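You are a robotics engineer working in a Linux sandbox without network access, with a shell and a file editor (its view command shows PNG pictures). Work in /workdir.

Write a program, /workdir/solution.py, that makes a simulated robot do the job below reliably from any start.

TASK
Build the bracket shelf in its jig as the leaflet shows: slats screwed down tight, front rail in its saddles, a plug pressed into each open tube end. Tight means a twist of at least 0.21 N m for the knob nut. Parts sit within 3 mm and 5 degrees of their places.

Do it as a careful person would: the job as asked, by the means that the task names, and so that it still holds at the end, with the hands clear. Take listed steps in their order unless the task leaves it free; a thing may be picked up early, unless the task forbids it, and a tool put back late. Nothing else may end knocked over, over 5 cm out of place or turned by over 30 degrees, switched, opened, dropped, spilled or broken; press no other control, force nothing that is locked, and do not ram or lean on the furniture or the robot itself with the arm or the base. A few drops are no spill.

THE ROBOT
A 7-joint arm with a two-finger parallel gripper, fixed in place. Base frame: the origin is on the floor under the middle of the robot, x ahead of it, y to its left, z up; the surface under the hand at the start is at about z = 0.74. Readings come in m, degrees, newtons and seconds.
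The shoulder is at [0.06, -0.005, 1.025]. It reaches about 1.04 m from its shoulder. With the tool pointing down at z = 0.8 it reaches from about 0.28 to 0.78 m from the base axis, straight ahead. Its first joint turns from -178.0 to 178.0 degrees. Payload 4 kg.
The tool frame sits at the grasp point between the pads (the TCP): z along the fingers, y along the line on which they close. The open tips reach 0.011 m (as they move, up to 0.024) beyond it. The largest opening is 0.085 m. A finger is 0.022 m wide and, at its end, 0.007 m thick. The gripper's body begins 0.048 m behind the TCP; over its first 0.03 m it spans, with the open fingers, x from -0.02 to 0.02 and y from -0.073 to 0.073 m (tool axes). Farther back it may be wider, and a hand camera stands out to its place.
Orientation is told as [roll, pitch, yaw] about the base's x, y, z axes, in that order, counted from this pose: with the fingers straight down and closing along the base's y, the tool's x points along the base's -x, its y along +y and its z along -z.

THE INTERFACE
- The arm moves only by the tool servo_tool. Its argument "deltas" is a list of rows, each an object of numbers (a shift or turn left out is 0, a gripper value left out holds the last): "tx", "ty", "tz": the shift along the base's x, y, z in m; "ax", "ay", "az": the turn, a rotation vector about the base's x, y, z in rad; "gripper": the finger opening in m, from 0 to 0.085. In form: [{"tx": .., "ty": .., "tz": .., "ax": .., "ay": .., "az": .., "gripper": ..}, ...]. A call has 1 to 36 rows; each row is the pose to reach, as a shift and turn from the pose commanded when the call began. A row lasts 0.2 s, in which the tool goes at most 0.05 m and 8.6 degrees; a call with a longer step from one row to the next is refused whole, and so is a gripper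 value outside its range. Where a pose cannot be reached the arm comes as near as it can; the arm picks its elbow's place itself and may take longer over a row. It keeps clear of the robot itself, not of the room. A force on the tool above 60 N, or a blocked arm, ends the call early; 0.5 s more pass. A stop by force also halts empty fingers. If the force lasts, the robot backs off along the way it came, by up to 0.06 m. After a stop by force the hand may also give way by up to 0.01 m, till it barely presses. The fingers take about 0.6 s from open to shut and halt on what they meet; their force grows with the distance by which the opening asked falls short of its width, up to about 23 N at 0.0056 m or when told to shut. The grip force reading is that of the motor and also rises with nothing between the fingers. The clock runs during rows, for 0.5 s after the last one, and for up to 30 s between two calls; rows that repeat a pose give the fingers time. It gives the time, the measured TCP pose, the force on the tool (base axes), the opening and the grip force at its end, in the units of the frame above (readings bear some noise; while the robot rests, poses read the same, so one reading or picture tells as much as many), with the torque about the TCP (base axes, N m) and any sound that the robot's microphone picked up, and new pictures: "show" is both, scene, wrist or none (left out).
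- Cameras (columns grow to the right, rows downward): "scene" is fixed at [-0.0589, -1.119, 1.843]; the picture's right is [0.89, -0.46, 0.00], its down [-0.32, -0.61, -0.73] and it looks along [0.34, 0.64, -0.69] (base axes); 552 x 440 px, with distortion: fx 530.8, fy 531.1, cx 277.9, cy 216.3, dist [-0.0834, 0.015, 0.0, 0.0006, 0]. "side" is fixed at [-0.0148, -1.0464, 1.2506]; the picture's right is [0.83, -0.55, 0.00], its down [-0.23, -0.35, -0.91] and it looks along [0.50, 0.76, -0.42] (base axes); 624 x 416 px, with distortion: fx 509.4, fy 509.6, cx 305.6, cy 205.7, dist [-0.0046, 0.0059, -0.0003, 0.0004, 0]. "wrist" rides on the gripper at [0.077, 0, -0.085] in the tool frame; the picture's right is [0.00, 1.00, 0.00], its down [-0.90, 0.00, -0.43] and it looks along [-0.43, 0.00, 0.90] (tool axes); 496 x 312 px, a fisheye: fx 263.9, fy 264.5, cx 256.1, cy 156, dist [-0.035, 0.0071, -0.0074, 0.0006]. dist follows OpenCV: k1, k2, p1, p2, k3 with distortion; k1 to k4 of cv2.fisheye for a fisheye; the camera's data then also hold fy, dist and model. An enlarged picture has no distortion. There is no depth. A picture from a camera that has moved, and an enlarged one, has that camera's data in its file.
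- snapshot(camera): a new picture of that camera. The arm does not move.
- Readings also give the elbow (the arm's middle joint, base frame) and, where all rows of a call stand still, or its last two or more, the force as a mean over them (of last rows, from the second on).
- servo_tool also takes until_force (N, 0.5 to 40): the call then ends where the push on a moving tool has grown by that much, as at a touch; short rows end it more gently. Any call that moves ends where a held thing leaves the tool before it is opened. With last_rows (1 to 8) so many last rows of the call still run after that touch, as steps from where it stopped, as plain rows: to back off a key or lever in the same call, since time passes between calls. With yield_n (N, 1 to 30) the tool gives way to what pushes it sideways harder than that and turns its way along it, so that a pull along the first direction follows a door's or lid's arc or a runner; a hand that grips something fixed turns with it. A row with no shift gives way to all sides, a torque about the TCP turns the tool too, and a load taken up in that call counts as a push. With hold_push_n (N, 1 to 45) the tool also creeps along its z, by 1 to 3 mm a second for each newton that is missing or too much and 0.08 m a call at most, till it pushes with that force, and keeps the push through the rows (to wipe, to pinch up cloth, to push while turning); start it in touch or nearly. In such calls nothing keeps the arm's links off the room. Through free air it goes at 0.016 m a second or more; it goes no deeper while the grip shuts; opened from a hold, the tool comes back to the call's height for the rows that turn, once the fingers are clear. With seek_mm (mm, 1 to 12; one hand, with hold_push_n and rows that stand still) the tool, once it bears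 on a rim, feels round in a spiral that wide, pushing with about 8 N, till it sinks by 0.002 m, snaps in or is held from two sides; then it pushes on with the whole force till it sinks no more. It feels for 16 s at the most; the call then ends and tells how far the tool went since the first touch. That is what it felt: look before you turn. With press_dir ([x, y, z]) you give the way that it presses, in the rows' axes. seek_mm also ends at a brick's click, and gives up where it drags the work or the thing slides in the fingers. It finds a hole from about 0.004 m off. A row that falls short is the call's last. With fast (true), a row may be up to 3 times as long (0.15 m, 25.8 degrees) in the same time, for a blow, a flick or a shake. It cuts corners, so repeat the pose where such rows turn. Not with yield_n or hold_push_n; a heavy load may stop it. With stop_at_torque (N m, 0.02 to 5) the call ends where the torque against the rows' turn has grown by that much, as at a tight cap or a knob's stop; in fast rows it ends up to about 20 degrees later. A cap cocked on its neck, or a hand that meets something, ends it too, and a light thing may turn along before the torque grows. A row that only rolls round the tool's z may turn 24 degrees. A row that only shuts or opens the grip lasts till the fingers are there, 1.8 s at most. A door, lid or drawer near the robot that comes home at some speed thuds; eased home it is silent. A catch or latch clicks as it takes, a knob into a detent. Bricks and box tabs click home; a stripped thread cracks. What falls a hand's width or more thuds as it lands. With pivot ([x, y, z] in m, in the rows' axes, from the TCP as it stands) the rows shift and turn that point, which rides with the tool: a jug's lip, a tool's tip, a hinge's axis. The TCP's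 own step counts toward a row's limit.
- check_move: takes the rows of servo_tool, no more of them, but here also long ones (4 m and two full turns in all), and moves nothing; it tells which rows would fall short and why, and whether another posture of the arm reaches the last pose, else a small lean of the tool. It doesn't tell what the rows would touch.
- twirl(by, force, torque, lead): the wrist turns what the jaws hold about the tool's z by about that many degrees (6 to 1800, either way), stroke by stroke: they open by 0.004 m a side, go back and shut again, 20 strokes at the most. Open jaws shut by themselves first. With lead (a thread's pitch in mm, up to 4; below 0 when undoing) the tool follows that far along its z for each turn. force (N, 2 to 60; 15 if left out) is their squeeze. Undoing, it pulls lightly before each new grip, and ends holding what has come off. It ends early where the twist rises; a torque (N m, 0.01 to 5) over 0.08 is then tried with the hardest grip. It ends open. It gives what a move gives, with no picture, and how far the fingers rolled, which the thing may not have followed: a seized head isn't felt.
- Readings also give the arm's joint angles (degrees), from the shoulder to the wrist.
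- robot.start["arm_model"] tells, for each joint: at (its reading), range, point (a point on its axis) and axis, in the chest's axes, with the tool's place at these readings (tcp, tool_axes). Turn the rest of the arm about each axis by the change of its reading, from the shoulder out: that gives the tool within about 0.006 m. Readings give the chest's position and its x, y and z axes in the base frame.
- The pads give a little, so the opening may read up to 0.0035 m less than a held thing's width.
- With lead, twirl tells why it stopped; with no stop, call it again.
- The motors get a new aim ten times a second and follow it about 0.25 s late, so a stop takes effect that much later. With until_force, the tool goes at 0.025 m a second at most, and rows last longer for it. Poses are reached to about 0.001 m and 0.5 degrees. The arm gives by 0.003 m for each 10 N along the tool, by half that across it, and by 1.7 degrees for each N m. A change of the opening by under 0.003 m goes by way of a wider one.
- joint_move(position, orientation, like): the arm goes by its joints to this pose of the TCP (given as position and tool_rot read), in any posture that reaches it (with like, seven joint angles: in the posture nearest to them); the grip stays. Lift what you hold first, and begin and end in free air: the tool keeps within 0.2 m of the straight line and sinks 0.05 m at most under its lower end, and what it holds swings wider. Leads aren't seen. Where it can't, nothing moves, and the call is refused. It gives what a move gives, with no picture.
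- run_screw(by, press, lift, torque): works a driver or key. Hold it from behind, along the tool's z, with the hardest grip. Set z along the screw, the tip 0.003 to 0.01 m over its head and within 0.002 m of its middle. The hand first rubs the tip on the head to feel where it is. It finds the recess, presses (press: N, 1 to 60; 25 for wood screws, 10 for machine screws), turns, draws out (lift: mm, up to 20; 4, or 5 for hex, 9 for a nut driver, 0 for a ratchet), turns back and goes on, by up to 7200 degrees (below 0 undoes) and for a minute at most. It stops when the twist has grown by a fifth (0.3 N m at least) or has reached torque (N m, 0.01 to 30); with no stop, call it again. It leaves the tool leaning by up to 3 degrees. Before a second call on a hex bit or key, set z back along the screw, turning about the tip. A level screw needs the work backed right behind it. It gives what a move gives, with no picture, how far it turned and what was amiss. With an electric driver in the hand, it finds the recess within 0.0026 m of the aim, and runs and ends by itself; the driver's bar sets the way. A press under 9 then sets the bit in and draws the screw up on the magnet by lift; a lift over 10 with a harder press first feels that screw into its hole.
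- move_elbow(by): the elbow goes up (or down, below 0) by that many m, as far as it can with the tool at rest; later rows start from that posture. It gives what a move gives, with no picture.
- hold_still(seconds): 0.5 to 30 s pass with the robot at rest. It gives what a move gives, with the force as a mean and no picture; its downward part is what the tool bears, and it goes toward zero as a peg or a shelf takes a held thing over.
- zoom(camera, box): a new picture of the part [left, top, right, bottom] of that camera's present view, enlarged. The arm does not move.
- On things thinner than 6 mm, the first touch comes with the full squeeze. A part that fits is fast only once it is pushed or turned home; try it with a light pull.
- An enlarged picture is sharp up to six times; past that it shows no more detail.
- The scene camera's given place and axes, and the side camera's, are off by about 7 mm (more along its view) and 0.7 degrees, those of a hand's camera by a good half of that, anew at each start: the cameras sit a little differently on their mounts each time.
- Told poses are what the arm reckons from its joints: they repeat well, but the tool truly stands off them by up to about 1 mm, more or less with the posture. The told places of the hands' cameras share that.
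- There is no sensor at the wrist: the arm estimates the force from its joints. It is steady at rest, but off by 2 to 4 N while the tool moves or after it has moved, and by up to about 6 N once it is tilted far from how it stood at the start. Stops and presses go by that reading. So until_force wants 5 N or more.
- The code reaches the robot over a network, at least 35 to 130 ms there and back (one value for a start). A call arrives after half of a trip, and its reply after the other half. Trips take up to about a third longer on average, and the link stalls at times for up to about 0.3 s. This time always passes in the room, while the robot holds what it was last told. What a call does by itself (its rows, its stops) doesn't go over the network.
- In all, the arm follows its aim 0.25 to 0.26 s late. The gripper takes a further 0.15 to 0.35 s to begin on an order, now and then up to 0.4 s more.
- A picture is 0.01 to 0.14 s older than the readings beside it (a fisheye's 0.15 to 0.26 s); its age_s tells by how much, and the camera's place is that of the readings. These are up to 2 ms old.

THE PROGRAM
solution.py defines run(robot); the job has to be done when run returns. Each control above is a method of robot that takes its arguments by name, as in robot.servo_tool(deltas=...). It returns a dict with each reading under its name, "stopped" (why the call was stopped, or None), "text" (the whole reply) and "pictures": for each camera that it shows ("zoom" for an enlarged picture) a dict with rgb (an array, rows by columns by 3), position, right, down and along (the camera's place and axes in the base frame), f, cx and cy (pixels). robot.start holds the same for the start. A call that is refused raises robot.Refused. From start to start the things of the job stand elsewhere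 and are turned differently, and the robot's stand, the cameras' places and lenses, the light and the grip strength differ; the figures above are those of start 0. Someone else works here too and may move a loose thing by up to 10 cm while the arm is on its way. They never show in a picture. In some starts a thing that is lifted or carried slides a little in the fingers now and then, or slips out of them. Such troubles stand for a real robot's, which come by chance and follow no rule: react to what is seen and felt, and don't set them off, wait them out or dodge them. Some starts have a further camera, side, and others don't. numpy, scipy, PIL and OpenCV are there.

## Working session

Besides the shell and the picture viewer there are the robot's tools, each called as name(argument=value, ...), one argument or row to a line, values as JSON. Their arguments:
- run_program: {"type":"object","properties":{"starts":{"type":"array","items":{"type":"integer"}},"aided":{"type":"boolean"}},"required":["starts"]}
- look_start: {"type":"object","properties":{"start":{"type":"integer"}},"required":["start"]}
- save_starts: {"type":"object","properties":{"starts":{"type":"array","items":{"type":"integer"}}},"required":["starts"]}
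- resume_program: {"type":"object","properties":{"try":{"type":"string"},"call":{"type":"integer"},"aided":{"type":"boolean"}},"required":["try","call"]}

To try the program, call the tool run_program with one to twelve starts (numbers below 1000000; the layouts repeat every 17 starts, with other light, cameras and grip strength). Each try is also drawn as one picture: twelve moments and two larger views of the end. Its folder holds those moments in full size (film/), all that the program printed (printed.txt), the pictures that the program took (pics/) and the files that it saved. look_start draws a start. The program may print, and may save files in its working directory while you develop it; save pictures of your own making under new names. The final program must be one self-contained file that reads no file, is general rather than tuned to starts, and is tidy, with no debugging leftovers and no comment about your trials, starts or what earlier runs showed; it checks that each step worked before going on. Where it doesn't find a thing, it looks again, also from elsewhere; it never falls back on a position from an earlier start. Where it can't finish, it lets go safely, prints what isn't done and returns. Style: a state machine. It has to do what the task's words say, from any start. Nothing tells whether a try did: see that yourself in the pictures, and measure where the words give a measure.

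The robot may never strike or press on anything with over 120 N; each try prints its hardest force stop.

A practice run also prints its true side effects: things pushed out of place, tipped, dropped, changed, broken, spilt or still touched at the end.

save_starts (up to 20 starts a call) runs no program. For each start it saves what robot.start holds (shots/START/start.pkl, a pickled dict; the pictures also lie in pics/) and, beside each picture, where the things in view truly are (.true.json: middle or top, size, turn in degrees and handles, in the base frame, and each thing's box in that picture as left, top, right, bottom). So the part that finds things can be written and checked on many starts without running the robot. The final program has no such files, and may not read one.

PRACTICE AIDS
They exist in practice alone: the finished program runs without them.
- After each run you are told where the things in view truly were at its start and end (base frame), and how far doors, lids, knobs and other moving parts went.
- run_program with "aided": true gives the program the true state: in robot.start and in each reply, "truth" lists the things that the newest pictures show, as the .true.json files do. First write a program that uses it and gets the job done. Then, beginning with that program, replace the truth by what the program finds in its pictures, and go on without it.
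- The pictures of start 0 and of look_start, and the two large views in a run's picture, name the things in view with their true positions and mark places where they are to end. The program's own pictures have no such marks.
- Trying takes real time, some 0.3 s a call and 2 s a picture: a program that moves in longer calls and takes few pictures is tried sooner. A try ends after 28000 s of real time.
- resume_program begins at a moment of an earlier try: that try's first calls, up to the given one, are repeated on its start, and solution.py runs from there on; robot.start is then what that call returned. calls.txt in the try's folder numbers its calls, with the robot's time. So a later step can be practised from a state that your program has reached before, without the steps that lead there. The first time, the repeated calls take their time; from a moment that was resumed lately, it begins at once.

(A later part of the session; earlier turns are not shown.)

```bash
cd /workdir; ls -la . src dev runs | head -100; wc -l src/*
```

```text
.:
total 48
drwxr-xr-x  9 agent agent  4096 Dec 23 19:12 .
drwxr-xr-x 22 root  root   4096 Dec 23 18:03 ..
drwxr-xr-x  2 agent agent  4096 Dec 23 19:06 __pycache__
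drwxr-xr-x  2 agent agent  4096 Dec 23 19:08 dev
drwxr-xr-x  2 agent agent  4096 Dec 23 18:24 pics
drwxr-xr-x 13 agent agent  4096 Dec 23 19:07 runs
drwxr-xr-x 39 agent agent  4096 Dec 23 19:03 shots
-rw-r--r--  1 agent agent 10174 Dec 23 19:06 solution.py
drwxr-xr-x  2 agent agent  4096 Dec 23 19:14 src
drwxr-xr-x  3 agent agent  4096 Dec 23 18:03 start0

dev:
total 136
drwxr-xr-x 2 agent agent 4096 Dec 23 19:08 .
drwxr-xr-x 9 agent agent 4096 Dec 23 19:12 ..
-rw-r--r-- 1 agent agent  256 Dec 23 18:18 E0.npy
-rw-r--r-- 1 agent agent  224 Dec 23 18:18 X0.npy
-rw-r--r-- 1 agent agent 7654 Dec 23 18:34 base0.py
-rw-r--r-- 1 agent agent 2310 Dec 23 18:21 e1.py
-rw-r--r-- 1 agent agent 2230 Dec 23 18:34 e2.py
-rw-r--r-- 1 agent agent 1586 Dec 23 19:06 e2lib.py
-rw-r--r-- 1 agent agent 2553 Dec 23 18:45 e3.py
-rw-r--r-- 1 agent agent 2915 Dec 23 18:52 e4.py
-rw-r--r-- 1 agent agent  934 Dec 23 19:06 e5.py
-rw-r--r-- 1 agent agent 6850 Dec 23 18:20 fit0.py
-rw-r--r-- 1 agent agent 2132 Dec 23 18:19 g1.py
-rw-r--r-- 1 agent agent  548 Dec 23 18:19 g2.py
-rw-r--r-- 1 agent agent  880 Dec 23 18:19 g3.py
-rw-r--r-- 1 agent agent  873 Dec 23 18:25 g4.py
-rw-r--r-- 1 agent agent  665 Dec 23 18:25 g5.py
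-rw-r--r-- 1 agent agent 1057 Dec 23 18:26 g6.py
-rw-r--r-- 1 agent agent  477 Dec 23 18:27 g7.py
-rw-r--r-- 1 agent agent 1006 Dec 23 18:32 g8.py
-rw-r--r-- 1 agent agent 2331 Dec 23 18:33 g9.py
-rw-r--r-- 1 agent agent  785 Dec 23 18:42 h1.py
-rw-r--r-- 1 agent agent 1015 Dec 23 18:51 h2.py
-rw-r--r-- 1 agent agent 1684 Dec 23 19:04 h3.py
-rw-r--r-- 1 agent agent  617 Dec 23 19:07 h4.py
-rw-r--r-- 1 agent agent  945 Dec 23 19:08 h5.py
-rw-r--r-- 1 agent agent  776 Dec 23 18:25 jig0.pkl
-rw-r--r-- 1 agent agent 1139 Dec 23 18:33 jigs.pkl
-rw-r--r-- 1 agent agent  886 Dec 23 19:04 jigs_true.pkl
-rwxr-xr-x 1 agent agent  107 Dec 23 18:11 mk.sh
-rw-r--r-- 1 agent agent 1034 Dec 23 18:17 mont.py
-rw-r--r-- 1 agent agent  307 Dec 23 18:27 t.py

runs:
total 52
drwxr-xr-x 13 agent agent 4096 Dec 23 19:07 .
drwxr-xr-x  9 agent agent 4096 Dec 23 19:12 ..
drwxr-xr-x  4 agent agent 4096 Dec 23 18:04 001_start0
drwxr-xr-x  4 agent agent 4096 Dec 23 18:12 003_start0
drwxr-xr-x  4 agent agent 4096 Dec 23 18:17 004_start0
drwxr-xr-x  4 agent agent 4096 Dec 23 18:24 005_start0
drwxr-xr-x  4 agent agent 4096 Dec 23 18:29 006_start0
drwxr-xr-x  4 agent agent 4096 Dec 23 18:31 007_start0
drwxr-xr-x  4 agent agent 4096 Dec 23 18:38 008_start0
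drwxr-xr-x  4 agent agent 4096 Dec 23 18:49 009_start0
drwxr-xr-x  4 agent agent 4096 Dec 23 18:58 010_start0
drwxr-xr-x  4 agent agent 4096 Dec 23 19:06 012_start0
drwxr-xr-x  4 agent agent 4096 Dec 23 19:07 013_start0

src:
total 52
drwxr-xr-x 2 agent agent  4096 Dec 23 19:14 .
drwxr-xr-x 9 agent agent  4096 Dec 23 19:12 ..
-rw-r--r-- 1 agent agent  2246 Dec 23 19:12 a_geometry.py
-rw-r--r-- 1 agent agent  6661 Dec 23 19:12 b_shapes.py
-rw-r--r-- 1 agent agent 10149 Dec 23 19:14 c_arm.py
-rw-r--r-- 1 agent agent 10465 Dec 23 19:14 d_vision.py
-rw-r--r-- 1 agent agent  6129 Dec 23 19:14 e_motion.py
   73 src/a_geometry.py
  133 src/b_shapes.py
  187 src/c_arm.py
  183 src/d_vision.py
  131 src/e_motion.py
  707 total
```

```bash
cd /workdir; cat src/a_geometry.py src/b_shapes.py
```

```text
"""Builds the bracket shelf in its jig, in the order that the leaflet shows.

The hand camera finds the jig and the parts by fitting their shapes to its pictures. Every
grasp and journey is planned against those shapes, and every step is checked by touch and by
sight before the state machine at the end of this file goes on to the next.
"""
import itertools

import cv2
import numpy as np
from scipy.spatial.transform import Rotation

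MM = 0.001
inv = np.linalg.inv
norm = np.linalg.norm


class Setback(Exception):
    """A step did not go as it should; the message says what was seen or felt."""


# ---------------------------------------------------------------- poses (4 x 4 matrices)

def pose(position=(0, 0, 0), rotation=np.eye(3)):
    result = np.eye(4)
    result[:3, :3], result[:3, 3] = rotation, position
    return result


def shift(x=0.0, y=0.0, z=0.0):
    return pose((x, y, z))


def screw(motion):
    """The pose given by a shift and a rotation vector."""
    return pose(motion[:3], cv2.Rodrigues(np.array(motion[3:], float))[0])


def turn(axis, degrees):
    return screw(np.radians(degrees) * np.eye(6)[3 + "xyz".index(axis)])


def apply(frame, points):
    return np.asarray(points) @ frame[:3, :3].T + frame[:3, 3]


def rotation_between(start, end):
    return Rotation.from_matrix(end[:3, :3] @ start[:3, :3].T).as_rotvec()


def apart(first, second):
    """The distance and the angle in degrees between two poses."""
    return norm(first[:3, 3] - second[:3, 3]), np.degrees(norm(rotation_between(first, second)))


def between(start, end, step, degrees):
    """Evenly spaced poses on the straight way from start (left out) to end."""
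    distance, angle = apart(start, end)
    count = max(1, int(np.ceil(max(distance / step, angle / degrees))))
    way, swing = end[:3, 3] - start[:3, 3], rotation_between(start, end)
    return [pose(start[:3, 3] + share * way, cv2.Rodrigues(share * swing)[0] @ start[:3, :3])
            for share in np.arange(1, count + 1) / count]


def heading(frame):
    return np.degrees(np.arctan2(frame[1, 0], frame[0, 0]))


def about(point, motion):
    """A motion carried out about a point instead of the origin."""
    return pose(point) @ motion @ pose(-np.asarray(point))


# ---------------------------------------------------------------- shapes (given in mm)

class Shape:
    """A solid made of boxes, with samples along the edges that a picture can show.

    A box is (x0, x1, y0, y1, z0, z1, edge radius). An edge sample holds a point, the normals
    of the two faces that meet there, their rounding, and whether it is the rim of a dark hole.
    """

    def __init__(self, boxes, rims=(), spacing=2.0, box_edges=True):
        self.boxes = np.array(boxes, float) * MM
        edges = [self._box_edges(spacing * MM)] if box_edges else []
        self.edges = np.vstack(edges + list(rims))

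    def _box_edges(self, spacing):
        found = []
        for box, axis, (s1, s2) in itertools.product(self.boxes, range(3), itertools.product((-1, 1), repeat=2)):
            limits, radius = box[:6].reshape(3, 2), box[6]
            a1, a2 = (axis + 1) % 3, (axis + 2) % 3
            low, high = limits[axis]
            margin = min(radius + MM, 0.3 * (high - low))
            rows = np.zeros((max(2, int((high - low) / spacing)), 11))
            rows[:, axis] = np.linspace(low + margin, high - margin, len(rows))
            rows[:, a1], rows[:, a2] = limits[a1, int(s1 > 0)], limits[a2, int(s2 > 0)]
            rows[:, 3 + a1], rows[:, 6 + a2], rows[:, 9] = s1, s2, radius
            found.append(rows)
        rows = np.vstack(found)
        point, n1, n2 = rows[:, :3], 0.2 * MM * rows[:, 3:6], 0.2 * MM * rows[:, 6:9]
        covered = [self.distance(point + nudge) < 0 for nudge in (n1 - n2, n2 - n1, n1 + n2)]
        return rows[~np.any(covered, axis=0)]

    def distance(self, points):
        """How far points (in the shape's frame) are outside it."""
        nearest = np.inf
        for box in self.boxes:
            out = np.maximum(box[0:6:2] - points, points - box[1:6:2])
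            nearest = np.minimum(nearest, norm(np.maximum(out, 0), axis=-1) + np.minimum(out.max(axis=-1), 0))
        return nearest

    def hides(self, points, eye):
        """Whether the shape stands between each of the points and the eye."""
        way = (eye - points + 1e-12)[:, None]
        low = (self.boxes[:, 0:6:2] - points[:, None]) / way
        high = (self.boxes[:, 1:6:2] - points[:, None]) / way
        enter, leave = np.minimum(low, high).max(axis=2), np.maximum(low, high).min(axis=2)
        return ((enter < leave) & (leave > 0) & (enter < 1)).any(axis=1)

    def points(self, spacing):
        """Points that fill the shape out to its corners."""
        grids = [np.meshgrid(*[np.linspace(low, high, int((high - low) / spacing) + 2)
                               for low, high in box[:6].reshape(3, 2)]) for box in self.boxes]
        return np.vstack([np.reshape(grid, (3, -1)).T for grid in grids])


def rim(face, outline, normals, radius=0.0, hole=True):
    """Edge samples along an outline (mm) in the xy plane of face, whose z is the surface normal."""
    count = len(outline)
    flat = np.zeros((count, 1))
    return np.c_[apply(face, np.c_[outline * MM, flat]), np.tile(face[:3, 2], (count, 1)),
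                 np.c_[normals, flat] @ face[:3, :3].T, flat + radius * MM, flat + hole]


def round_hole(face, radius):
    angles = np.radians(np.arange(0, 360, 10))
    ring = np.c_[np.cos(angles), np.sin(angles)]
    return rim(face, radius * ring, -ring)


def square_hole(face, half):
    sides = np.repeat([[1, 0], [0, 1], [-1, 0], [0, -1]], 17, axis=0)
    along = np.tile(np.linspace(2 - half, half - 2, 17), 4)[:, None]
    return rim(face, half * sides + along * sides[:, ::-1], -sides)


def mirrored(box):
    """A box and its mirror image in the xz plane."""
    return [box, (*box[:2], -box[3], -box[2], *box[4:])]


def star_rims():
    """The upper and lower edge of a knob's five-lobed head."""
    angles = np.radians(np.arange(0, 360, 4))
    outline = (13.2 + 1.8 * np.cos(5 * angles))[:, None] * np.c_[np.cos(angles), np.sin(angles)]
    along = np.roll(outline, -1, axis=0) - np.roll(outline, 1, axis=0)
    normals = np.c_[along[:, 1], -along[:, 0]] / norm(along, axis=1)[:, None]
    return [rim(face, outline, normals, 2.0, hole=False)
            for face in (shift(z=21 * MM), shift(z=11 * MM) @ turn("x", 180))]


# The jig's frame is on the bench top, midway between its sockets; x points away from the robot.
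JIG = Shape([(-200, 45, -150, 150, 0, 12, 1.5)] + [box for half in (
    (-182, -160.5, 82, 138, 12, 187, 1.5), (-182, -160.5, 82, 97, 187, 202, 1.5),
    (-182, -160.5, 123, 138, 187, 202, 1.5), (13, 39.5, 82, 138, 12, 152, 1.5),
    (-28.3, -13.5, 82, 138, 12, 34, 2), (-13.5, 13, 82, 97, 12, 34, 2),
    (-13.5, 13, 123, 138, 12, 34, 2)) for box in mirrored(half)], spacing=5)

# A bracket's frame is under the foot of its upright; its arm points along -x.
STUDS_X, SADDLE_X, ARM_TOP = (-55 * MM, -135 * MM), -203.5 * MM, 200 * MM
UPRIGHT_END = shift(z=ARM_TOP)
ARM_END = shift(x=-237.5 * MM, z=187.5 * MM) @ turn("y", -90)
BRACKET = Shape([(-12.5, 12.5, -12.5, 12.5, 0, 200, 1.5), (-237.5, -12.5, -12.5, 12.5, 175, 200, 1.5),
                 (-58, -52, -3, 3, 200, 228, 2.9), (-138, -132, -3, 3, 200, 228, 2.9),
                 (-189, -185, -10, 10, 200, 213, 0.3), (-222, -218, -10, 10, 200, 213, 0.3)],
                [square_hole(UPRIGHT_END, 11), square_hole(ARM_END, 11)])

# Slat and rail lie along x with their frame under their middle.
SLAT = Shape([(-150, 150, -27.5, 27.5, 0, 15, 1.0)],
             [round_hole(shift(x=x * MM, z=15 * MM), 4.0) for x in (-110, 110)], spacing=3)
RAIL_ENDS = [shift(x=side * 139 * MM, z=12.5 * MM) @ turn("y", side * 90) for side in (1, -1)]
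RAIL = Shape([(-139, 139, -12.5, 12.5, 0, 25, 1.5)], [square_hole(end, 11) for end in RAIL_ENDS])

# A plug's frame is under its cap, where the tube's end comes to lie; a knob's is under its hub.
PLUG = Shape([(-12.5, 12.5, -12.5, 12.5, 0, 10, 1.5), (-10.5, 10.5, -10.5, 10.5, -15, 0, 1.0)], spacing=1.2)
KNOB = Shape([(-11, 11, -11, 11, 11, 20.9, 0), (-6, 6, -6, 6, 0, 11, 0)],
             star_rims() + [round_hole(shift(z=21 * MM), 3.0)], box_edges=False)

# In the jig's frame: the bench with the walls at its left and back, and the free bench top.
BENCH = Shape([(-320, 390, -600, 600, -50, 0, 0)], spacing=500)
WALLS = Shape([(-900, 500, 600, 700, -500, 900, 0), (390, 500, -900, 700, -500, 900, 0)], spacing=500)
BENCH_AREA = (-0.315, 0.30, -0.595, 0.595)

# The leaflet's board leans back from its lower edge.
LEAFLET = Shape([(0, 6, -210, 210, 0, 320, 0)], spacing=10)
LEAFLET_LEAN = turn("y", 35)


class Thing:
    """A shape at a place."""

    def __init__(self, kind, shape, place):
        self.kind, self.shape, self.place = kind, shape, place
```

```bash
cd /workdir; cat src/c_arm.py
```

```text
# ---------------------------------------------------------------- the arm's geometry

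UPPER_ARM, FOREARM, HAND = 0.4208, 0.3143, 0.3095
DOWN = turn("x", 180)               # fingers down, camera towards +x
LEVEL_READING = turn("y", 180)      # the tool when its orientation reads zero
MOUNT = pose((0.077, 0, -0.085), np.array([[0, 1, 0], [-0.9026, 0, -0.4305], [-0.4305, 0, 0.9026]]).T)


def fingertip(opening):
    """How far the fingertips reach beyond the TCP."""
    return np.sqrt(0.05715 ** 2 - (opening / 2 - 0.0065) ** 2) - 0.0334


def hand_shape(opening):
    """Fingers, linkage and palm in the tool's frame."""
    side, tip = opening / 2 / MM, fingertip(opening) / MM
    halves = [(-11, 11, side, side + 7, tip - 38, tip, 0), (-9, 9, side + 7, side + 14, tip - 44, tip - 6, 0),
              (-15, 15, side, side + 30, tip - 56, tip - 38, 0), (-20, 20, 0, 62 + side / 4, -95, tip - 60, 0)]
    return Shape([box for half in halves for box in mirrored(half)], spacing=200)


def hand_balls(opening):
    """Balls (x, y, z, radius) that fill the whole hand with its camera and wrist."""
    fingers = hand_shape(opening).points(0.014)
    balls = [(0, 0, z, 38) for z in range(-125, -260, -18)] + [(0, 0, -280, 44), (0, 0, -310, 50)]
    balls += [(x, y, -100, 18) for x in (-16, 16) for y in (-16, 16)]
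    balls += [(-44, y, z, 14) for y in (-9, 9) for z in (-92, -110)]
    balls += [(82, y, -100, 18) for y in (-6, 6)] + [(55, 0, -112, 10)]
    balls += [(58, y, -150, 21) for y in (-30, -10, 10, 30)]
    return np.vstack([np.c_[fingers, np.zeros(len(fingers))], np.array(balls) * MM])


def _rotations(axis, angles):
    return Rotation.from_rotvec(np.outer(angles, np.eye(3)["xyz".index(axis)])).as_matrix()


class Kinematics:
    """Joint angles (degrees) and poses of the tool, each from the other."""

    FLIP = np.diag([-1.0, -1.0, 1.0])
    SWIVELS = np.radians(np.arange(-90, 91, 6.0))[:, None]

    def __init__(self, start):
        model = start["arm_model"]
        chest = pose(start["chest position"], np.array(start["chest axes"]).T)
        self.points = apply(chest, model["point"])
        self.axes = np.array(model["axis"]) @ chest[:3, :3].T
        self.axes /= norm(self.axes, axis=1)[:, None]
        self.readings, self.limits = np.array(model["at"]), np.array(model["range"])
        self.tool = chest @ pose(model["tcp"], Rotation.from_matrix(np.array(model["tool_axes"]).T).as_matrix())
        self.shoulder = np.r_[self.points[0, :2], self.points[1, 2]]

    def forward(self, joints):
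        """The tool's poses and the elbow's places for rows of joint angles."""
        changes = np.radians(np.atleast_2d(joints) - self.readings)
        frames = [np.tile(np.eye(4), (len(changes), 1, 1))]
        for point, axis, change in zip(self.points, self.axes, changes.T):
            step = frames[0].copy()
            step[:, :3, :3] = Rotation.from_rotvec(np.outer(change, axis)).as_matrix()
            step[:, :3, 3] = point - step[:, :3, :3] @ point
            frames.append(frames[-1] @ step)
        return frames[-1] @ self.tool, (frames[3] @ np.r_[self.points[3], 1])[:, :3]

    def refine(self, joints, tool):
        """The joint angles nearest to the given ones that reach a pose exactly."""
        for _ in range(4):
            tools, _ = self.forward(joints + np.vstack([np.zeros(7), 0.1 * np.eye(7)]))
            misses = np.array([np.r_[tool[:3, 3] - t[:3, 3], 0.3 * rotation_between(t, tool)] for t in tools])
            slope = (misses[0] - misses[1:]).T / 0.1
            joints = joints + slope.T @ np.linalg.solve(slope @ slope.T + 2e-8 * np.eye(6), misses[0])
        return joints

    def postures(self, tool):
        """Joint angles that about reach a pose, for each swivel of the elbow and either bend of the wrist."""
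        line = tool[:3, 3] - HAND * tool[:3, 2] - self.shoulder
        reach = norm(line)
        if not 0.2 < reach < UPPER_ARM + FOREARM - 0.006:
            return None
        ahead = line / reach
        side = np.cross(ahead, [0, 0, 1]) / np.hypot(*ahead[:2])
        lift = np.arccos((UPPER_ARM ** 2 + reach ** 2 - FOREARM ** 2) / (2 * UPPER_ARM * reach))
        out = np.cos(self.SWIVELS) * np.cross(side, ahead) + np.sin(self.SWIVELS) * side
        upper_way = np.cos(lift) * ahead + np.sin(lift) * out
        sense = np.where(upper_way[:, :2] @ ahead[:2] < 0, -1, 1)
        q1 = np.arctan2(sense * upper_way[:, 1], sense * upper_way[:, 0])
        q2 = sense * np.arccos(upper_way[:, 2])
        upper = _rotations("z", q1) @ _rotations("y", q2)
        fore = np.einsum("nji,nj->ni", upper, (line - UPPER_ARM * upper_way) / FOREARM)
        q3, q4 = -np.arctan2(fore[:, 1], fore[:, 0]), np.arccos(np.clip(fore[:, 2], -1, 1))
        lower = upper @ _rotations("z", -q3) @ _rotations("y", q4)
        wrist = lower.transpose(0, 2, 1) @ tool[:3, :3] @ self.FLIP
        return np.degrees(np.vstack([
            np.c_[q1, q2, q3, q4, -np.arctan2(bend * wrist[:, 1, 2], bend * wrist[:, 0, 2]),
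                  bend * np.arccos(np.clip(wrist[:, 2, 2], -1, 1)),
                  -np.arctan2(bend * wrist[:, 2, 1], -bend * wrist[:, 2, 0])] for bend in (1, -1)]))

    def margins(self, joints):
        return np.minimum(joints - self.limits[:, 0], self.limits[:, 1] - joints)


class Planner:
    """Chooses postures and ways that keep the arm and what it holds clear of the things about it."""

    TRAVEL_MARGIN = 0.02

    def __init__(self, start):
        self.kinematics = Kinematics(start)
        self.body = Thing("robot", Shape([(-50, 50, -50, 50, -290, 60, 0), (-220, 110, -140, 140, -400, -270, 0)],
                                         spacing=500), pose(self.kinematics.shoulder))
        self.random = np.random.default_rng(0)

    @staticmethod
    def _gap(centres, radii, things):
        gap = np.full(len(centres), np.inf)
        for thing in things:
            gap = np.minimum(gap, (thing.shape.distance(apply(inv(thing.place), centres)) - radii).min(axis=1))
        return gap

    def hand_gap(self, tools, balls, things):
        """For each pose of the tool, how near the balls that ride with it come to the things."""
        tools = np.asarray(tools)
        centres = balls[:, :3] @ tools[:, :3, :3].transpose(0, 2, 1) + tools[:, None, :3, 3]
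        return self._gap(centres, balls[:, 3], [*things, self.body])

    def arm_gap(self, joints, balls, things):
        """For each posture, how near the arm's links come to the things, or the hand to the upper arm."""
        tools, elbows = self.kinematics.forward(joints)
        shoulder, wrists = self.kinematics.shoulder, tools[:, :3, 3] - HAND * tools[:, :3, 2]
        share = np.linspace(0, 1, 9)[:, None]
        fore = elbows[:, None] + share * (wrists - elbows)[:, None]
        upper = shoulder + share * (elbows - shoulder)[:, None]
        riding = balls[balls[:, 2] > -0.2][::3]
        centres = riding[:, :3] @ tools[:, :3, :3].transpose(0, 2, 1) + tools[:, None, :3, 3]
        own = (norm(centres[:, :, None] - upper[:, None], axis=3).min(axis=2) - riding[:, 3] - 0.05).min(axis=1)
        return np.minimum(self._gap(np.hstack([fore, upper]), 0.052, things), own)

    def posture(self, tools, near, balls, things):
        """The cost and the best posture at the first of some poses from which the arm can follow the rest."""
        options = [self.kinematics.postures(tool) for tool in tools]
        if any(option is None for option in options):
            return np.inf, None
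        options = np.array(options)
        margins = self.kinematics.margins(options).min(axis=0)
        smooth = np.abs(np.diff(options, axis=0, prepend=options[:1]))[..., [1, 3, 5]].max(axis=(0, 2)) < 60
        smooth &= np.ptp(options[..., 6], axis=0) < 180
        swivel = np.abs(np.degrees(np.tile(self.kinematics.SWIVELS[:, 0], 2)))
        costs = (np.clip(22 - margins, 0, None) ** 2).sum(axis=1) / 12 + 0.25 * swivel + 25 * (options[0, :, 5] < 0)
        costs += 0.05 * np.abs(options[0] - near).max(axis=1) + 0.3 * np.clip(np.abs(options[0, :, 4]) - 90, 0, None)
        costs[(margins.min(axis=1) < 4) | ~smooth] = np.inf
        for index in np.argsort(costs)[:12]:
            if np.isfinite(costs[index]) and self.arm_gap(options[:, index], balls, things).min() > self.TRAVEL_MARGIN:
                return costs[index], self.kinematics.refine(options[0, index], tools[0])
        return np.inf, None

    def route(self, start, goal, balls, things):
        """Postures to pass, each on a straight line of the joints from the last, or None."""
        def gap(joints):
            tools, _ = self.kinematics.forward(joints)
            return np.minimum(self.hand_gap(tools, balls, things), self.arm_gap(joints, balls, things))

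        start_gap, goal_gap = gap([start, goal])

        def free(first, second):
            line = np.linspace(first, second, int(np.abs(second - first).max() / 2) + 3)
            allowed = np.minimum(start_gap - 0.003 + 0.001 * np.abs(line - start).max(axis=1),
                                 goal_gap - 0.003 + 0.001 * np.abs(line - goal).max(axis=1))
            needed = np.minimum(allowed, self.TRAVEL_MARGIN)
            return all((gap(line[part]) >= needed[part]).all() for part in (slice(2, None, 6), slice(None)))

        for vias in self._detours(start, goal):
            path = [start, *vias, goal]
            if all(self.kinematics.margins(via).min() > 3 for via in vias) and all(map(free, path, path[1:])):
                return path[1:]
        return None

    def _detours(self, start, goal):
        """Postures to try on the way: none, then with the arm raised ever higher, then at random."""
        raising = np.array([0, -1, 0, 0, 0, 0, 0])
        yield []
        for height in (8, 16, 26, 38):
            yield [(start + goal) / 2 + height * raising]
            yield [start + height * raising, goal + height * raising]
        for spread in np.linspace(5, 40, 300):
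            yield [start + self.random.uniform(low, high, 7) * (goal - start) + self.random.normal(0.5 * spread * raising, spread / 2)
                   for low, high in ((0, 0.5), (0.5, 1))]
```

```bash
cd /workdir; cat src/d_vision.py src/e_motion.py
```

```text
# ---------------------------------------------------------------- seeing

OPPONENTS = np.array([[1 / 3, 1 / 3, 1 / 3], [1.5, -1.5, 0], [0, 1.5, -1.5]], np.float32)
BRIGHTER, WARMER, LESS_RED = np.array([1, 0, 0.0]), np.array([0, 0.7, 0.7]), np.array([0.3, -0.9, 0.3])


class View:
    """A picture with the place of its camera, and the hand that shows in it."""

    def __init__(self, picture, camera, hand=None):
        self.picture, self.camera, self.hand = picture, camera, hand
        self.rgb = cv2.GaussianBlur(picture["rgb"].astype(np.float32), (0, 0), 0.7)
        self.colours = self.rgb @ OPPONENTS.T
        self.focal = np.array([picture["f"], picture.get("fy", picture["f"])])

    def pixels(self, points, camera=None):
        local = apply(inv(self.camera if camera is None else camera), points)
        flat = local[..., :2] / np.maximum(local[..., 2:], 1e-3)
        radius = np.maximum(norm(flat, axis=-1, keepdims=True), 1e-9)
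        if self.picture.get("model") == "fisheye":
            angle = np.minimum(np.arctan(radius), 1.3)
            flat = flat / radius * angle * np.polyval([*self.picture["dist"][::-1], 1], angle ** 2)
        elif "dist" in self.picture:
            flat = flat * np.polyval([*self.picture["dist"][1::-1], 1], np.minimum(radius, 1) ** 2)
        return flat * self.focal + [self.picture["cx"], self.picture["cy"]]

    def shows(self, points, things=()):
        """Whether points are in the picture and not behind the hand or one of the things."""
        pixels = self.pixels(points)
        shown = (pixels > 3).all(axis=1) & (pixels < np.array(self.rgb.shape[1::-1]) - 4).all(axis=1)
        for thing in filter(None, (self.hand, *things)):
            local = inv(thing.place)
            shown[shown] = ~thing.shape.hides(apply(local, points[shown]), apply(local, self.camera[:3, 3]))
        return shown

    @staticmethod
    def sample(image, pixels):
        return cv2.remap(image, pixels.astype(np.float32), None, cv2.INTER_LINEAR, borderMode=cv2.BORDER_REPLICATE)

    def edges_near(self, pixels, normals, reach, tones):
        """How far along its normal each pixel's best edge lies, and how strong that is.

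        A tone is the change of colour expected across the edge; with a zero tone any change counts.
        """
        steps = np.arange(-int(reach) - 2, int(reach) + 2.1, 0.5)
        line = pixels[:, None] + steps[:, None] * normals[:, None]
        along = normals[:, None, ::-1] * [-1, 1]
        profile = np.mean([self.sample(self.colours, line + k * along) for k in range(-2, 3)], axis=0)
        change, steps = profile[:, 2:] - profile[:, :-2], steps[1:-1]
        slope = np.where(tones.any(axis=1)[:, None], np.einsum("nsc,nc->ns", change, tones), norm(change, axis=2))
        middle = slope[:, 1:-1]
        peaks = np.where((middle >= slope[:, 2:]) & (middle > slope[:, :-2]), np.maximum(middle, 0), 0)
        best = (peaks * np.exp(-0.5 * (steps[1:-1] / reach) ** 2)).argmax(axis=1)
        rows = np.arange(len(pixels))
        before, peak, after = slope[rows, best], slope[rows, best + 1], slope[rows, best + 2]
        fraction = np.clip(0.25 * (before - after) / np.minimum(before - 2 * peak + after, -1e-6), -0.25, 0.25)
        return steps[best + 1] + fraction, peaks[rows, best]


class Match:
    """The edges of a shape at a place, paired with the edges found near them in one view."""

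    def __init__(self, view, shape, place, reach, tone, things):
        eye = apply(inv(place), view.camera[:3, 3])
        edges = shape.edges
        point, n1, n2, radius, hole = edges[:, :3], edges[:, 3:6], edges[:, 6:9], edges[:, 9:10], edges[:, 10] > 0
        way = (eye - point) / norm(eye - point, axis=1)[:, None]
        face1, face2 = (n1 * way).sum(axis=1)[:, None], (n2 * way).sum(axis=1)[:, None]
        outline = ((face1 > 0) != (face2 > 0))[:, 0]
        normal = np.where(outline[:, None], n1 * np.abs(face2) + n2 * np.abs(face1), n1 + n2)
        normal /= norm(normal, axis=1)[:, None]
        contour = point + radius * (normal - n1 - n2)
        seen = np.where(hole, face1[:, 0] > 0.2, np.maximum(face1, face2)[:, 0] > 0)
        seen[seen] = ~shape.hides((point + 0.3 * MM * (n1 + n2))[seen], eye)
        seen[seen] = view.shows(apply(place, contour[seen]), things)

        self.view, self.points, self.count = view, contour[seen], int(seen.sum())
        if not self.count:
            return
        n1, n2, hole, outline = n1[seen], n2[seen], hole[seen], outline[seen]
        pixels = view.pixels(apply(place, self.points))
        along = view.pixels(apply(place, self.points + MM * np.cross(n1, n2))) - pixels
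        outward = view.pixels(apply(place, self.points + MM * np.where(hole[:, None], n2, normal[seen]))) - pixels
        self.normals = along[:, ::-1] * [-1, 1] / np.maximum(norm(along, axis=1), 1e-6)[:, None]
        self.normals *= np.where((self.normals * outward).sum(axis=1) < 0, -1, 1)[:, None]
        self.scale = view.focal[0] / np.median(norm(eye - self.points, axis=1))
        tones = np.where(hole[:, None], -BRIGHTER, outline[:, None] * tone)
        offsets, strength = view.edges_near(pixels, self.normals, max(2.0, reach * self.scale), tones)
        self.found = pixels + offsets[:, None] * self.normals
        self.importance = np.where(hole, 2.0, np.where(outline, 1.0, 0.3))
        self.clear = np.clip((strength - 1.5) / 5, 0, 1)

    def misses(self, place, camera=None):
        return ((self.view.pixels(apply(place, self.points), camera) - self.found) * self.normals).sum(axis=1)


def fit(views, shape, place, doubt, reaches, tone=np.zeros(3), things=(), centre=(0, 0, 0), mount_doubt=None):
    """Moves a shape from a guessed place onto its edges in the views.

    doubt is how far the guess may be off along and about the shape's axes through centre (mm, degrees);
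    reaches are how far (mm) edges are sought, round by round. With mount_doubt the cameras are also
    corrected, all alike. Gives the place, the share of edges that agree, and that correction.
    """
    spread = np.r_[doubt, np.zeros(6) if mount_doubt is None else mount_doubt] * np.tile(np.repeat([MM, np.pi / 180], 3), 2)
    free = np.flatnonzero(spread)
    told = [view.camera for view in views]

    def unpack(values):
        motion = np.zeros(12)
        motion[free] = values * spread[free]
        return place @ about(centre, screw(motion[:6])), screw(motion[6:])

    def misses(values):
        moved, mount = unpack(values)
        return np.concatenate([match.misses(moved, camera @ mount) for match, camera in matches])

    values = np.zeros(len(free))
    for reach in reaches:
        moved, mount = unpack(values)
        for view, camera in zip(views, told):
            view.camera = camera @ mount
        matches = [(Match(view, shape, moved, reach * MM, tone, things), camera) for view, camera in zip(views, told)]
        matches = [pair for pair in matches if pair[0].count > 10]
        if not matches:
            return place, 0.0, np.eye(4)
        importance, clear, scale = (np.concatenate([np.broadcast_to(getattr(match, name), match.count) for match, _ in matches])
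                                    for name in ("importance", "clear", "scale"))
        softness = np.maximum(0.6, reach * MM * scale / 4)
        slope = np.array([misses(values + 0.01 * step) - misses(values) for step in np.eye(len(free))]).reshape(len(free), len(clear)).T / 0.01
        for _ in range(6):
            miss = misses(values)
            weight = 0.1 * importance * clear / (softness ** 2 + miss ** 2)
            values = values - np.linalg.solve(slope.T * weight @ slope + np.eye(len(free)), slope.T @ (weight * miss) + values)
    agree = np.abs(misses(values)) < 0.8 + 0.5 * MM * scale
    moved, mount = unpack(values)
    for view, camera in zip(views, told):
        view.camera = camera @ mount
    return moved, (importance * clear * agree).sum() / importance.sum(), mount


def ramp(values, low, high):
    """-1 at low and +1 at high."""
    return np.clip(2 * (values - low) / (high - low) - 1, -1, 1)


def tints(rgb):
    """Brightness, redness and yellowness on log scales."""
    logs = np.log(rgb + 8)
    return np.stack([logs.mean(axis=-1), logs[..., 0] - logs[..., 1], logs[..., 1] - logs[..., 2]], axis=-1)


def scan(views, frame, area, shape, rest, heights, cue, turns, things=(), cell=0.002, band=0.006):
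    """Searches the plane z = 0 of frame for a shape that lies on it as rest says.

    cue tells from a colour how much it is the shape's (-1 to 1). Gives the likeliest places
    with their scores, best first: near 1 where the shape is filled with that colour and ends there.
    """
    xs, ys = np.arange(area[0], area[1], cell), np.arange(area[2], area[3], cell)
    grid = np.stack(np.meshgrid(xs, ys, 0, indexing="ij"), axis=-1).reshape(-1, 3)
    size = int((norm(apply(rest, shape.points(1))[:, :2], axis=1).max() + 2 * band) / cell) + 1
    around = np.stack(np.meshgrid(*[np.arange(-size, size + 1) * cell] * 2, 0, indexing="ij"), axis=-1)[:, :, 0]
    layers = []
    for height in heights:
        points = apply(frame, grid + [0, 0, height])
        total, count = np.zeros((2, len(xs), len(ys)), np.float32)
        for view in views:
            shown = view.shows(points, things).reshape(total.shape)
            total += shown * cue(tints(view.sample(view.rgb, view.pixels(points).reshape(*total.shape, 2))))
            count += shown
        distance = shape.distance(apply(inv(rest), around + [0, 0, height]))
        inside, outside = distance <= 0, (distance > band) & (distance < 2 * band)
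        layers.append((total / np.maximum(count, 1), (0.6 * inside / inside.sum() - 0.4 * outside / outside.sum()).astype(np.float32)))
    scores, angles = np.full((len(xs), len(ys)), -np.inf), np.zeros((len(xs), len(ys)))
    for angle in turns:
        turning = cv2.getRotationMatrix2D((size, size), float(angle), 1)
        score = np.mean([cv2.filter2D(evidence, -1, cv2.warpAffine(kernel, turning, kernel.shape), borderType=cv2.BORDER_CONSTANT)
                         for evidence, kernel in layers], axis=0)
        angles[score > scores], scores = angle, np.maximum(scores, score)
    peaks = np.argwhere((scores >= cv2.dilate(scores, np.ones((11, 11)))) & (scores > 0.2))
    found = [(scores[i, j], frame @ shift(xs[i], ys[j]) @ turn("z", angles[i, j]) @ rest) for i, j in peaks]
    return sorted(found, key=lambda pair: -pair[0])[:40]


# ---------------------------------------------------------------- moving

class Arm:
    """The robot's controls in terms of poses; keeps track of the pose commanded and of what is held."""

    def __init__(self, robot):
        self.robot, self.planner = robot, Planner(robot.start)
        self.reading = robot.start
        self.aim = self.tool
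        self.held = self.grasp = None       # the thing in the fingers, and the tool's pose in its frame
        self.mount_error = np.eye(4)
        self.camera_offsets = []

    @property
    def tool(self):
        turned = Rotation.from_euler("xyz", self.reading["tool_rot"], degrees=True).as_matrix()
        return pose(self.reading["position"], turned) @ LEVEL_READING

    @property
    def joints(self):
        return np.array(self.reading["joint angles"])

    @property
    def opening(self):
        return self.reading["gripper_width"]

    def balls(self, opening=None):
        """The balls that fill the hand and what it holds."""
        balls = hand_balls(self.opening if opening is None else opening)
        if self.held is None:
            return balls
        load = apply(inv(self.grasp), self.held.shape.points(0.025))
        return np.vstack([balls, np.c_[load, np.zeros(len(load))]])

    def call(self, control, **arguments):
        try:
            reply = getattr(self.robot, control)(**arguments)
        except self.robot.Refused as refusal:
            raise Setback(f"{control} was refused: {refusal}") from None
        if "position" in reply:
            self.reading = reply
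        return reply

    def follow(self, poses, **options):
        """Sends poses as rows; tells whether the tool went all the way."""
        opening = options.pop("opening", None)
        for first in range(0, len(poses), 36):
            part = poses[first:first + 36]
            rows = [dict(zip(("tx", "ty", "tz", "ax", "ay", "az"),
                             np.r_[tool[:3, 3] - self.aim[:3, 3], rotation_between(self.aim, tool)].tolist()))
                    for tool in part]
            if opening is not None:
                rows = [dict(row, gripper=float(opening)) for row in rows]
            reply = self.call("servo_tool", deltas=rows, **options)
            if reply["stopped"] or "short" in reply["text"]:
                self.aim = self.tool
                return False
            self.aim = part[-1]
        return True

    def line(self, goal, step=0.025, rest=0):
        """Goes straight to a pose through free air."""
        if not self.follow(between(self.aim, goal, step, 6) + [goal] * rest):
            raise Setback(f"a move ended early: {self.reading['stopped'] or 'out of reach'}")

    def settle(self, goal):
        """Goes to a pose and takes out what the arm falls short of it."""
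        self.line(goal, step=0.01, rest=1)
        for _ in range(2):
            distance, angle = apart(self.tool, goal)
            if distance < 0.45 * MM and angle < 0.25:
                break
            self.aim = self.tool
            self.line(goal, rest=1)

    def feel(self, goal, force, step=0.005):
        """Goes straight towards a pose until it meets that force; tells whether it did."""
        return not self.follow(between(self.aim, goal, step, 3), until_force=force)

    def short_of(self, goal, way):
        """How far the tool stands before a pose, along a direction."""
        return (goal[:3, 3] - self.tool[:3, 3]) @ way

    def open_to(self, opening):
        self.follow([self.aim], opening=opening)

    def travel(self, goal, joints, things):
        """Goes by the joints to a pose and posture, around the things."""
        kinematics = self.planner.kinematics
        route = self.planner.route(self.joints, joints, self.balls(), things)
        if route is None:
            raise Setback("there is no free way for the arm")
        legs = [leg for start, end in zip([self.joints, *route], route)
                for leg in np.linspace(start, end, int(np.abs(end - start).max() / 75) + 2)[1:]]
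        for leg in legs:
            tool = goal if leg is legs[-1] else kinematics.forward(leg)[0][0]
            angles = Rotation.from_matrix((tool @ LEVEL_READING)[:3, :3]).as_euler("xyz", degrees=True)
            reply = self.call("joint_move", position=tool[:3, 3].tolist(), orientation=angles.tolist(), like=leg.tolist())
            self.aim = self.tool
            if reply["stopped"]:
                raise Setback(f"a journey ended early: {reply['stopped']}")

    def look(self, points=None):
        """A view from the hand: enlarged to take in some points, or else the whole picture."""
        self.follow([self.aim])
        if points is None:
            picture = self.call("snapshot", camera="wrist")["pictures"]["wrist"]
        else:
            whole = View(self.robot.start["pictures"]["wrist"], self.tool @ MOUNT @ self.mount_error)
            pixels, size = whole.pixels(np.asarray(points)), np.array(whole.rgb.shape[1::-1])
            half = np.minimum(max(np.ptp(pixels, axis=0).max() / 2 + 8, 42), size / 2 - 1)
            middle = np.clip((pixels.min(axis=0) + pixels.max(axis=0)) / 2, half, size - half)
            box = np.r_[middle - half, middle + half].round().astype(int).tolist()
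            picture = self.call("zoom", camera="wrist", box=box)["pictures"]["zoom"]
        camera = camera_place(picture)
        self.camera_offsets.append(camera[:3, 3] - (self.tool @ MOUNT)[:3, 3])
        camera = pose(-np.median(self.camera_offsets, axis=0)) @ camera
        self.aim = camera @ inv(MOUNT)
        return View(picture, camera @ self.mount_error, Thing("hand", hand_shape(self.opening), self.aim))


def camera_place(picture):
    axes = np.array([picture["right"], picture["down"], picture["along"]]).T
    return pose(picture["position"], Rotation.from_matrix(axes).as_matrix())


def viewpoint(target, distance, yaw, lean=0.0):
    """The tool's pose that has the camera look at a point (in target's frame) from above, its top towards yaw."""
    return target @ turn("z", yaw) @ turn("y", lean) @ shift(z=distance) @ turn("z", -90) @ DOWN @ inv(MOUNT)
```

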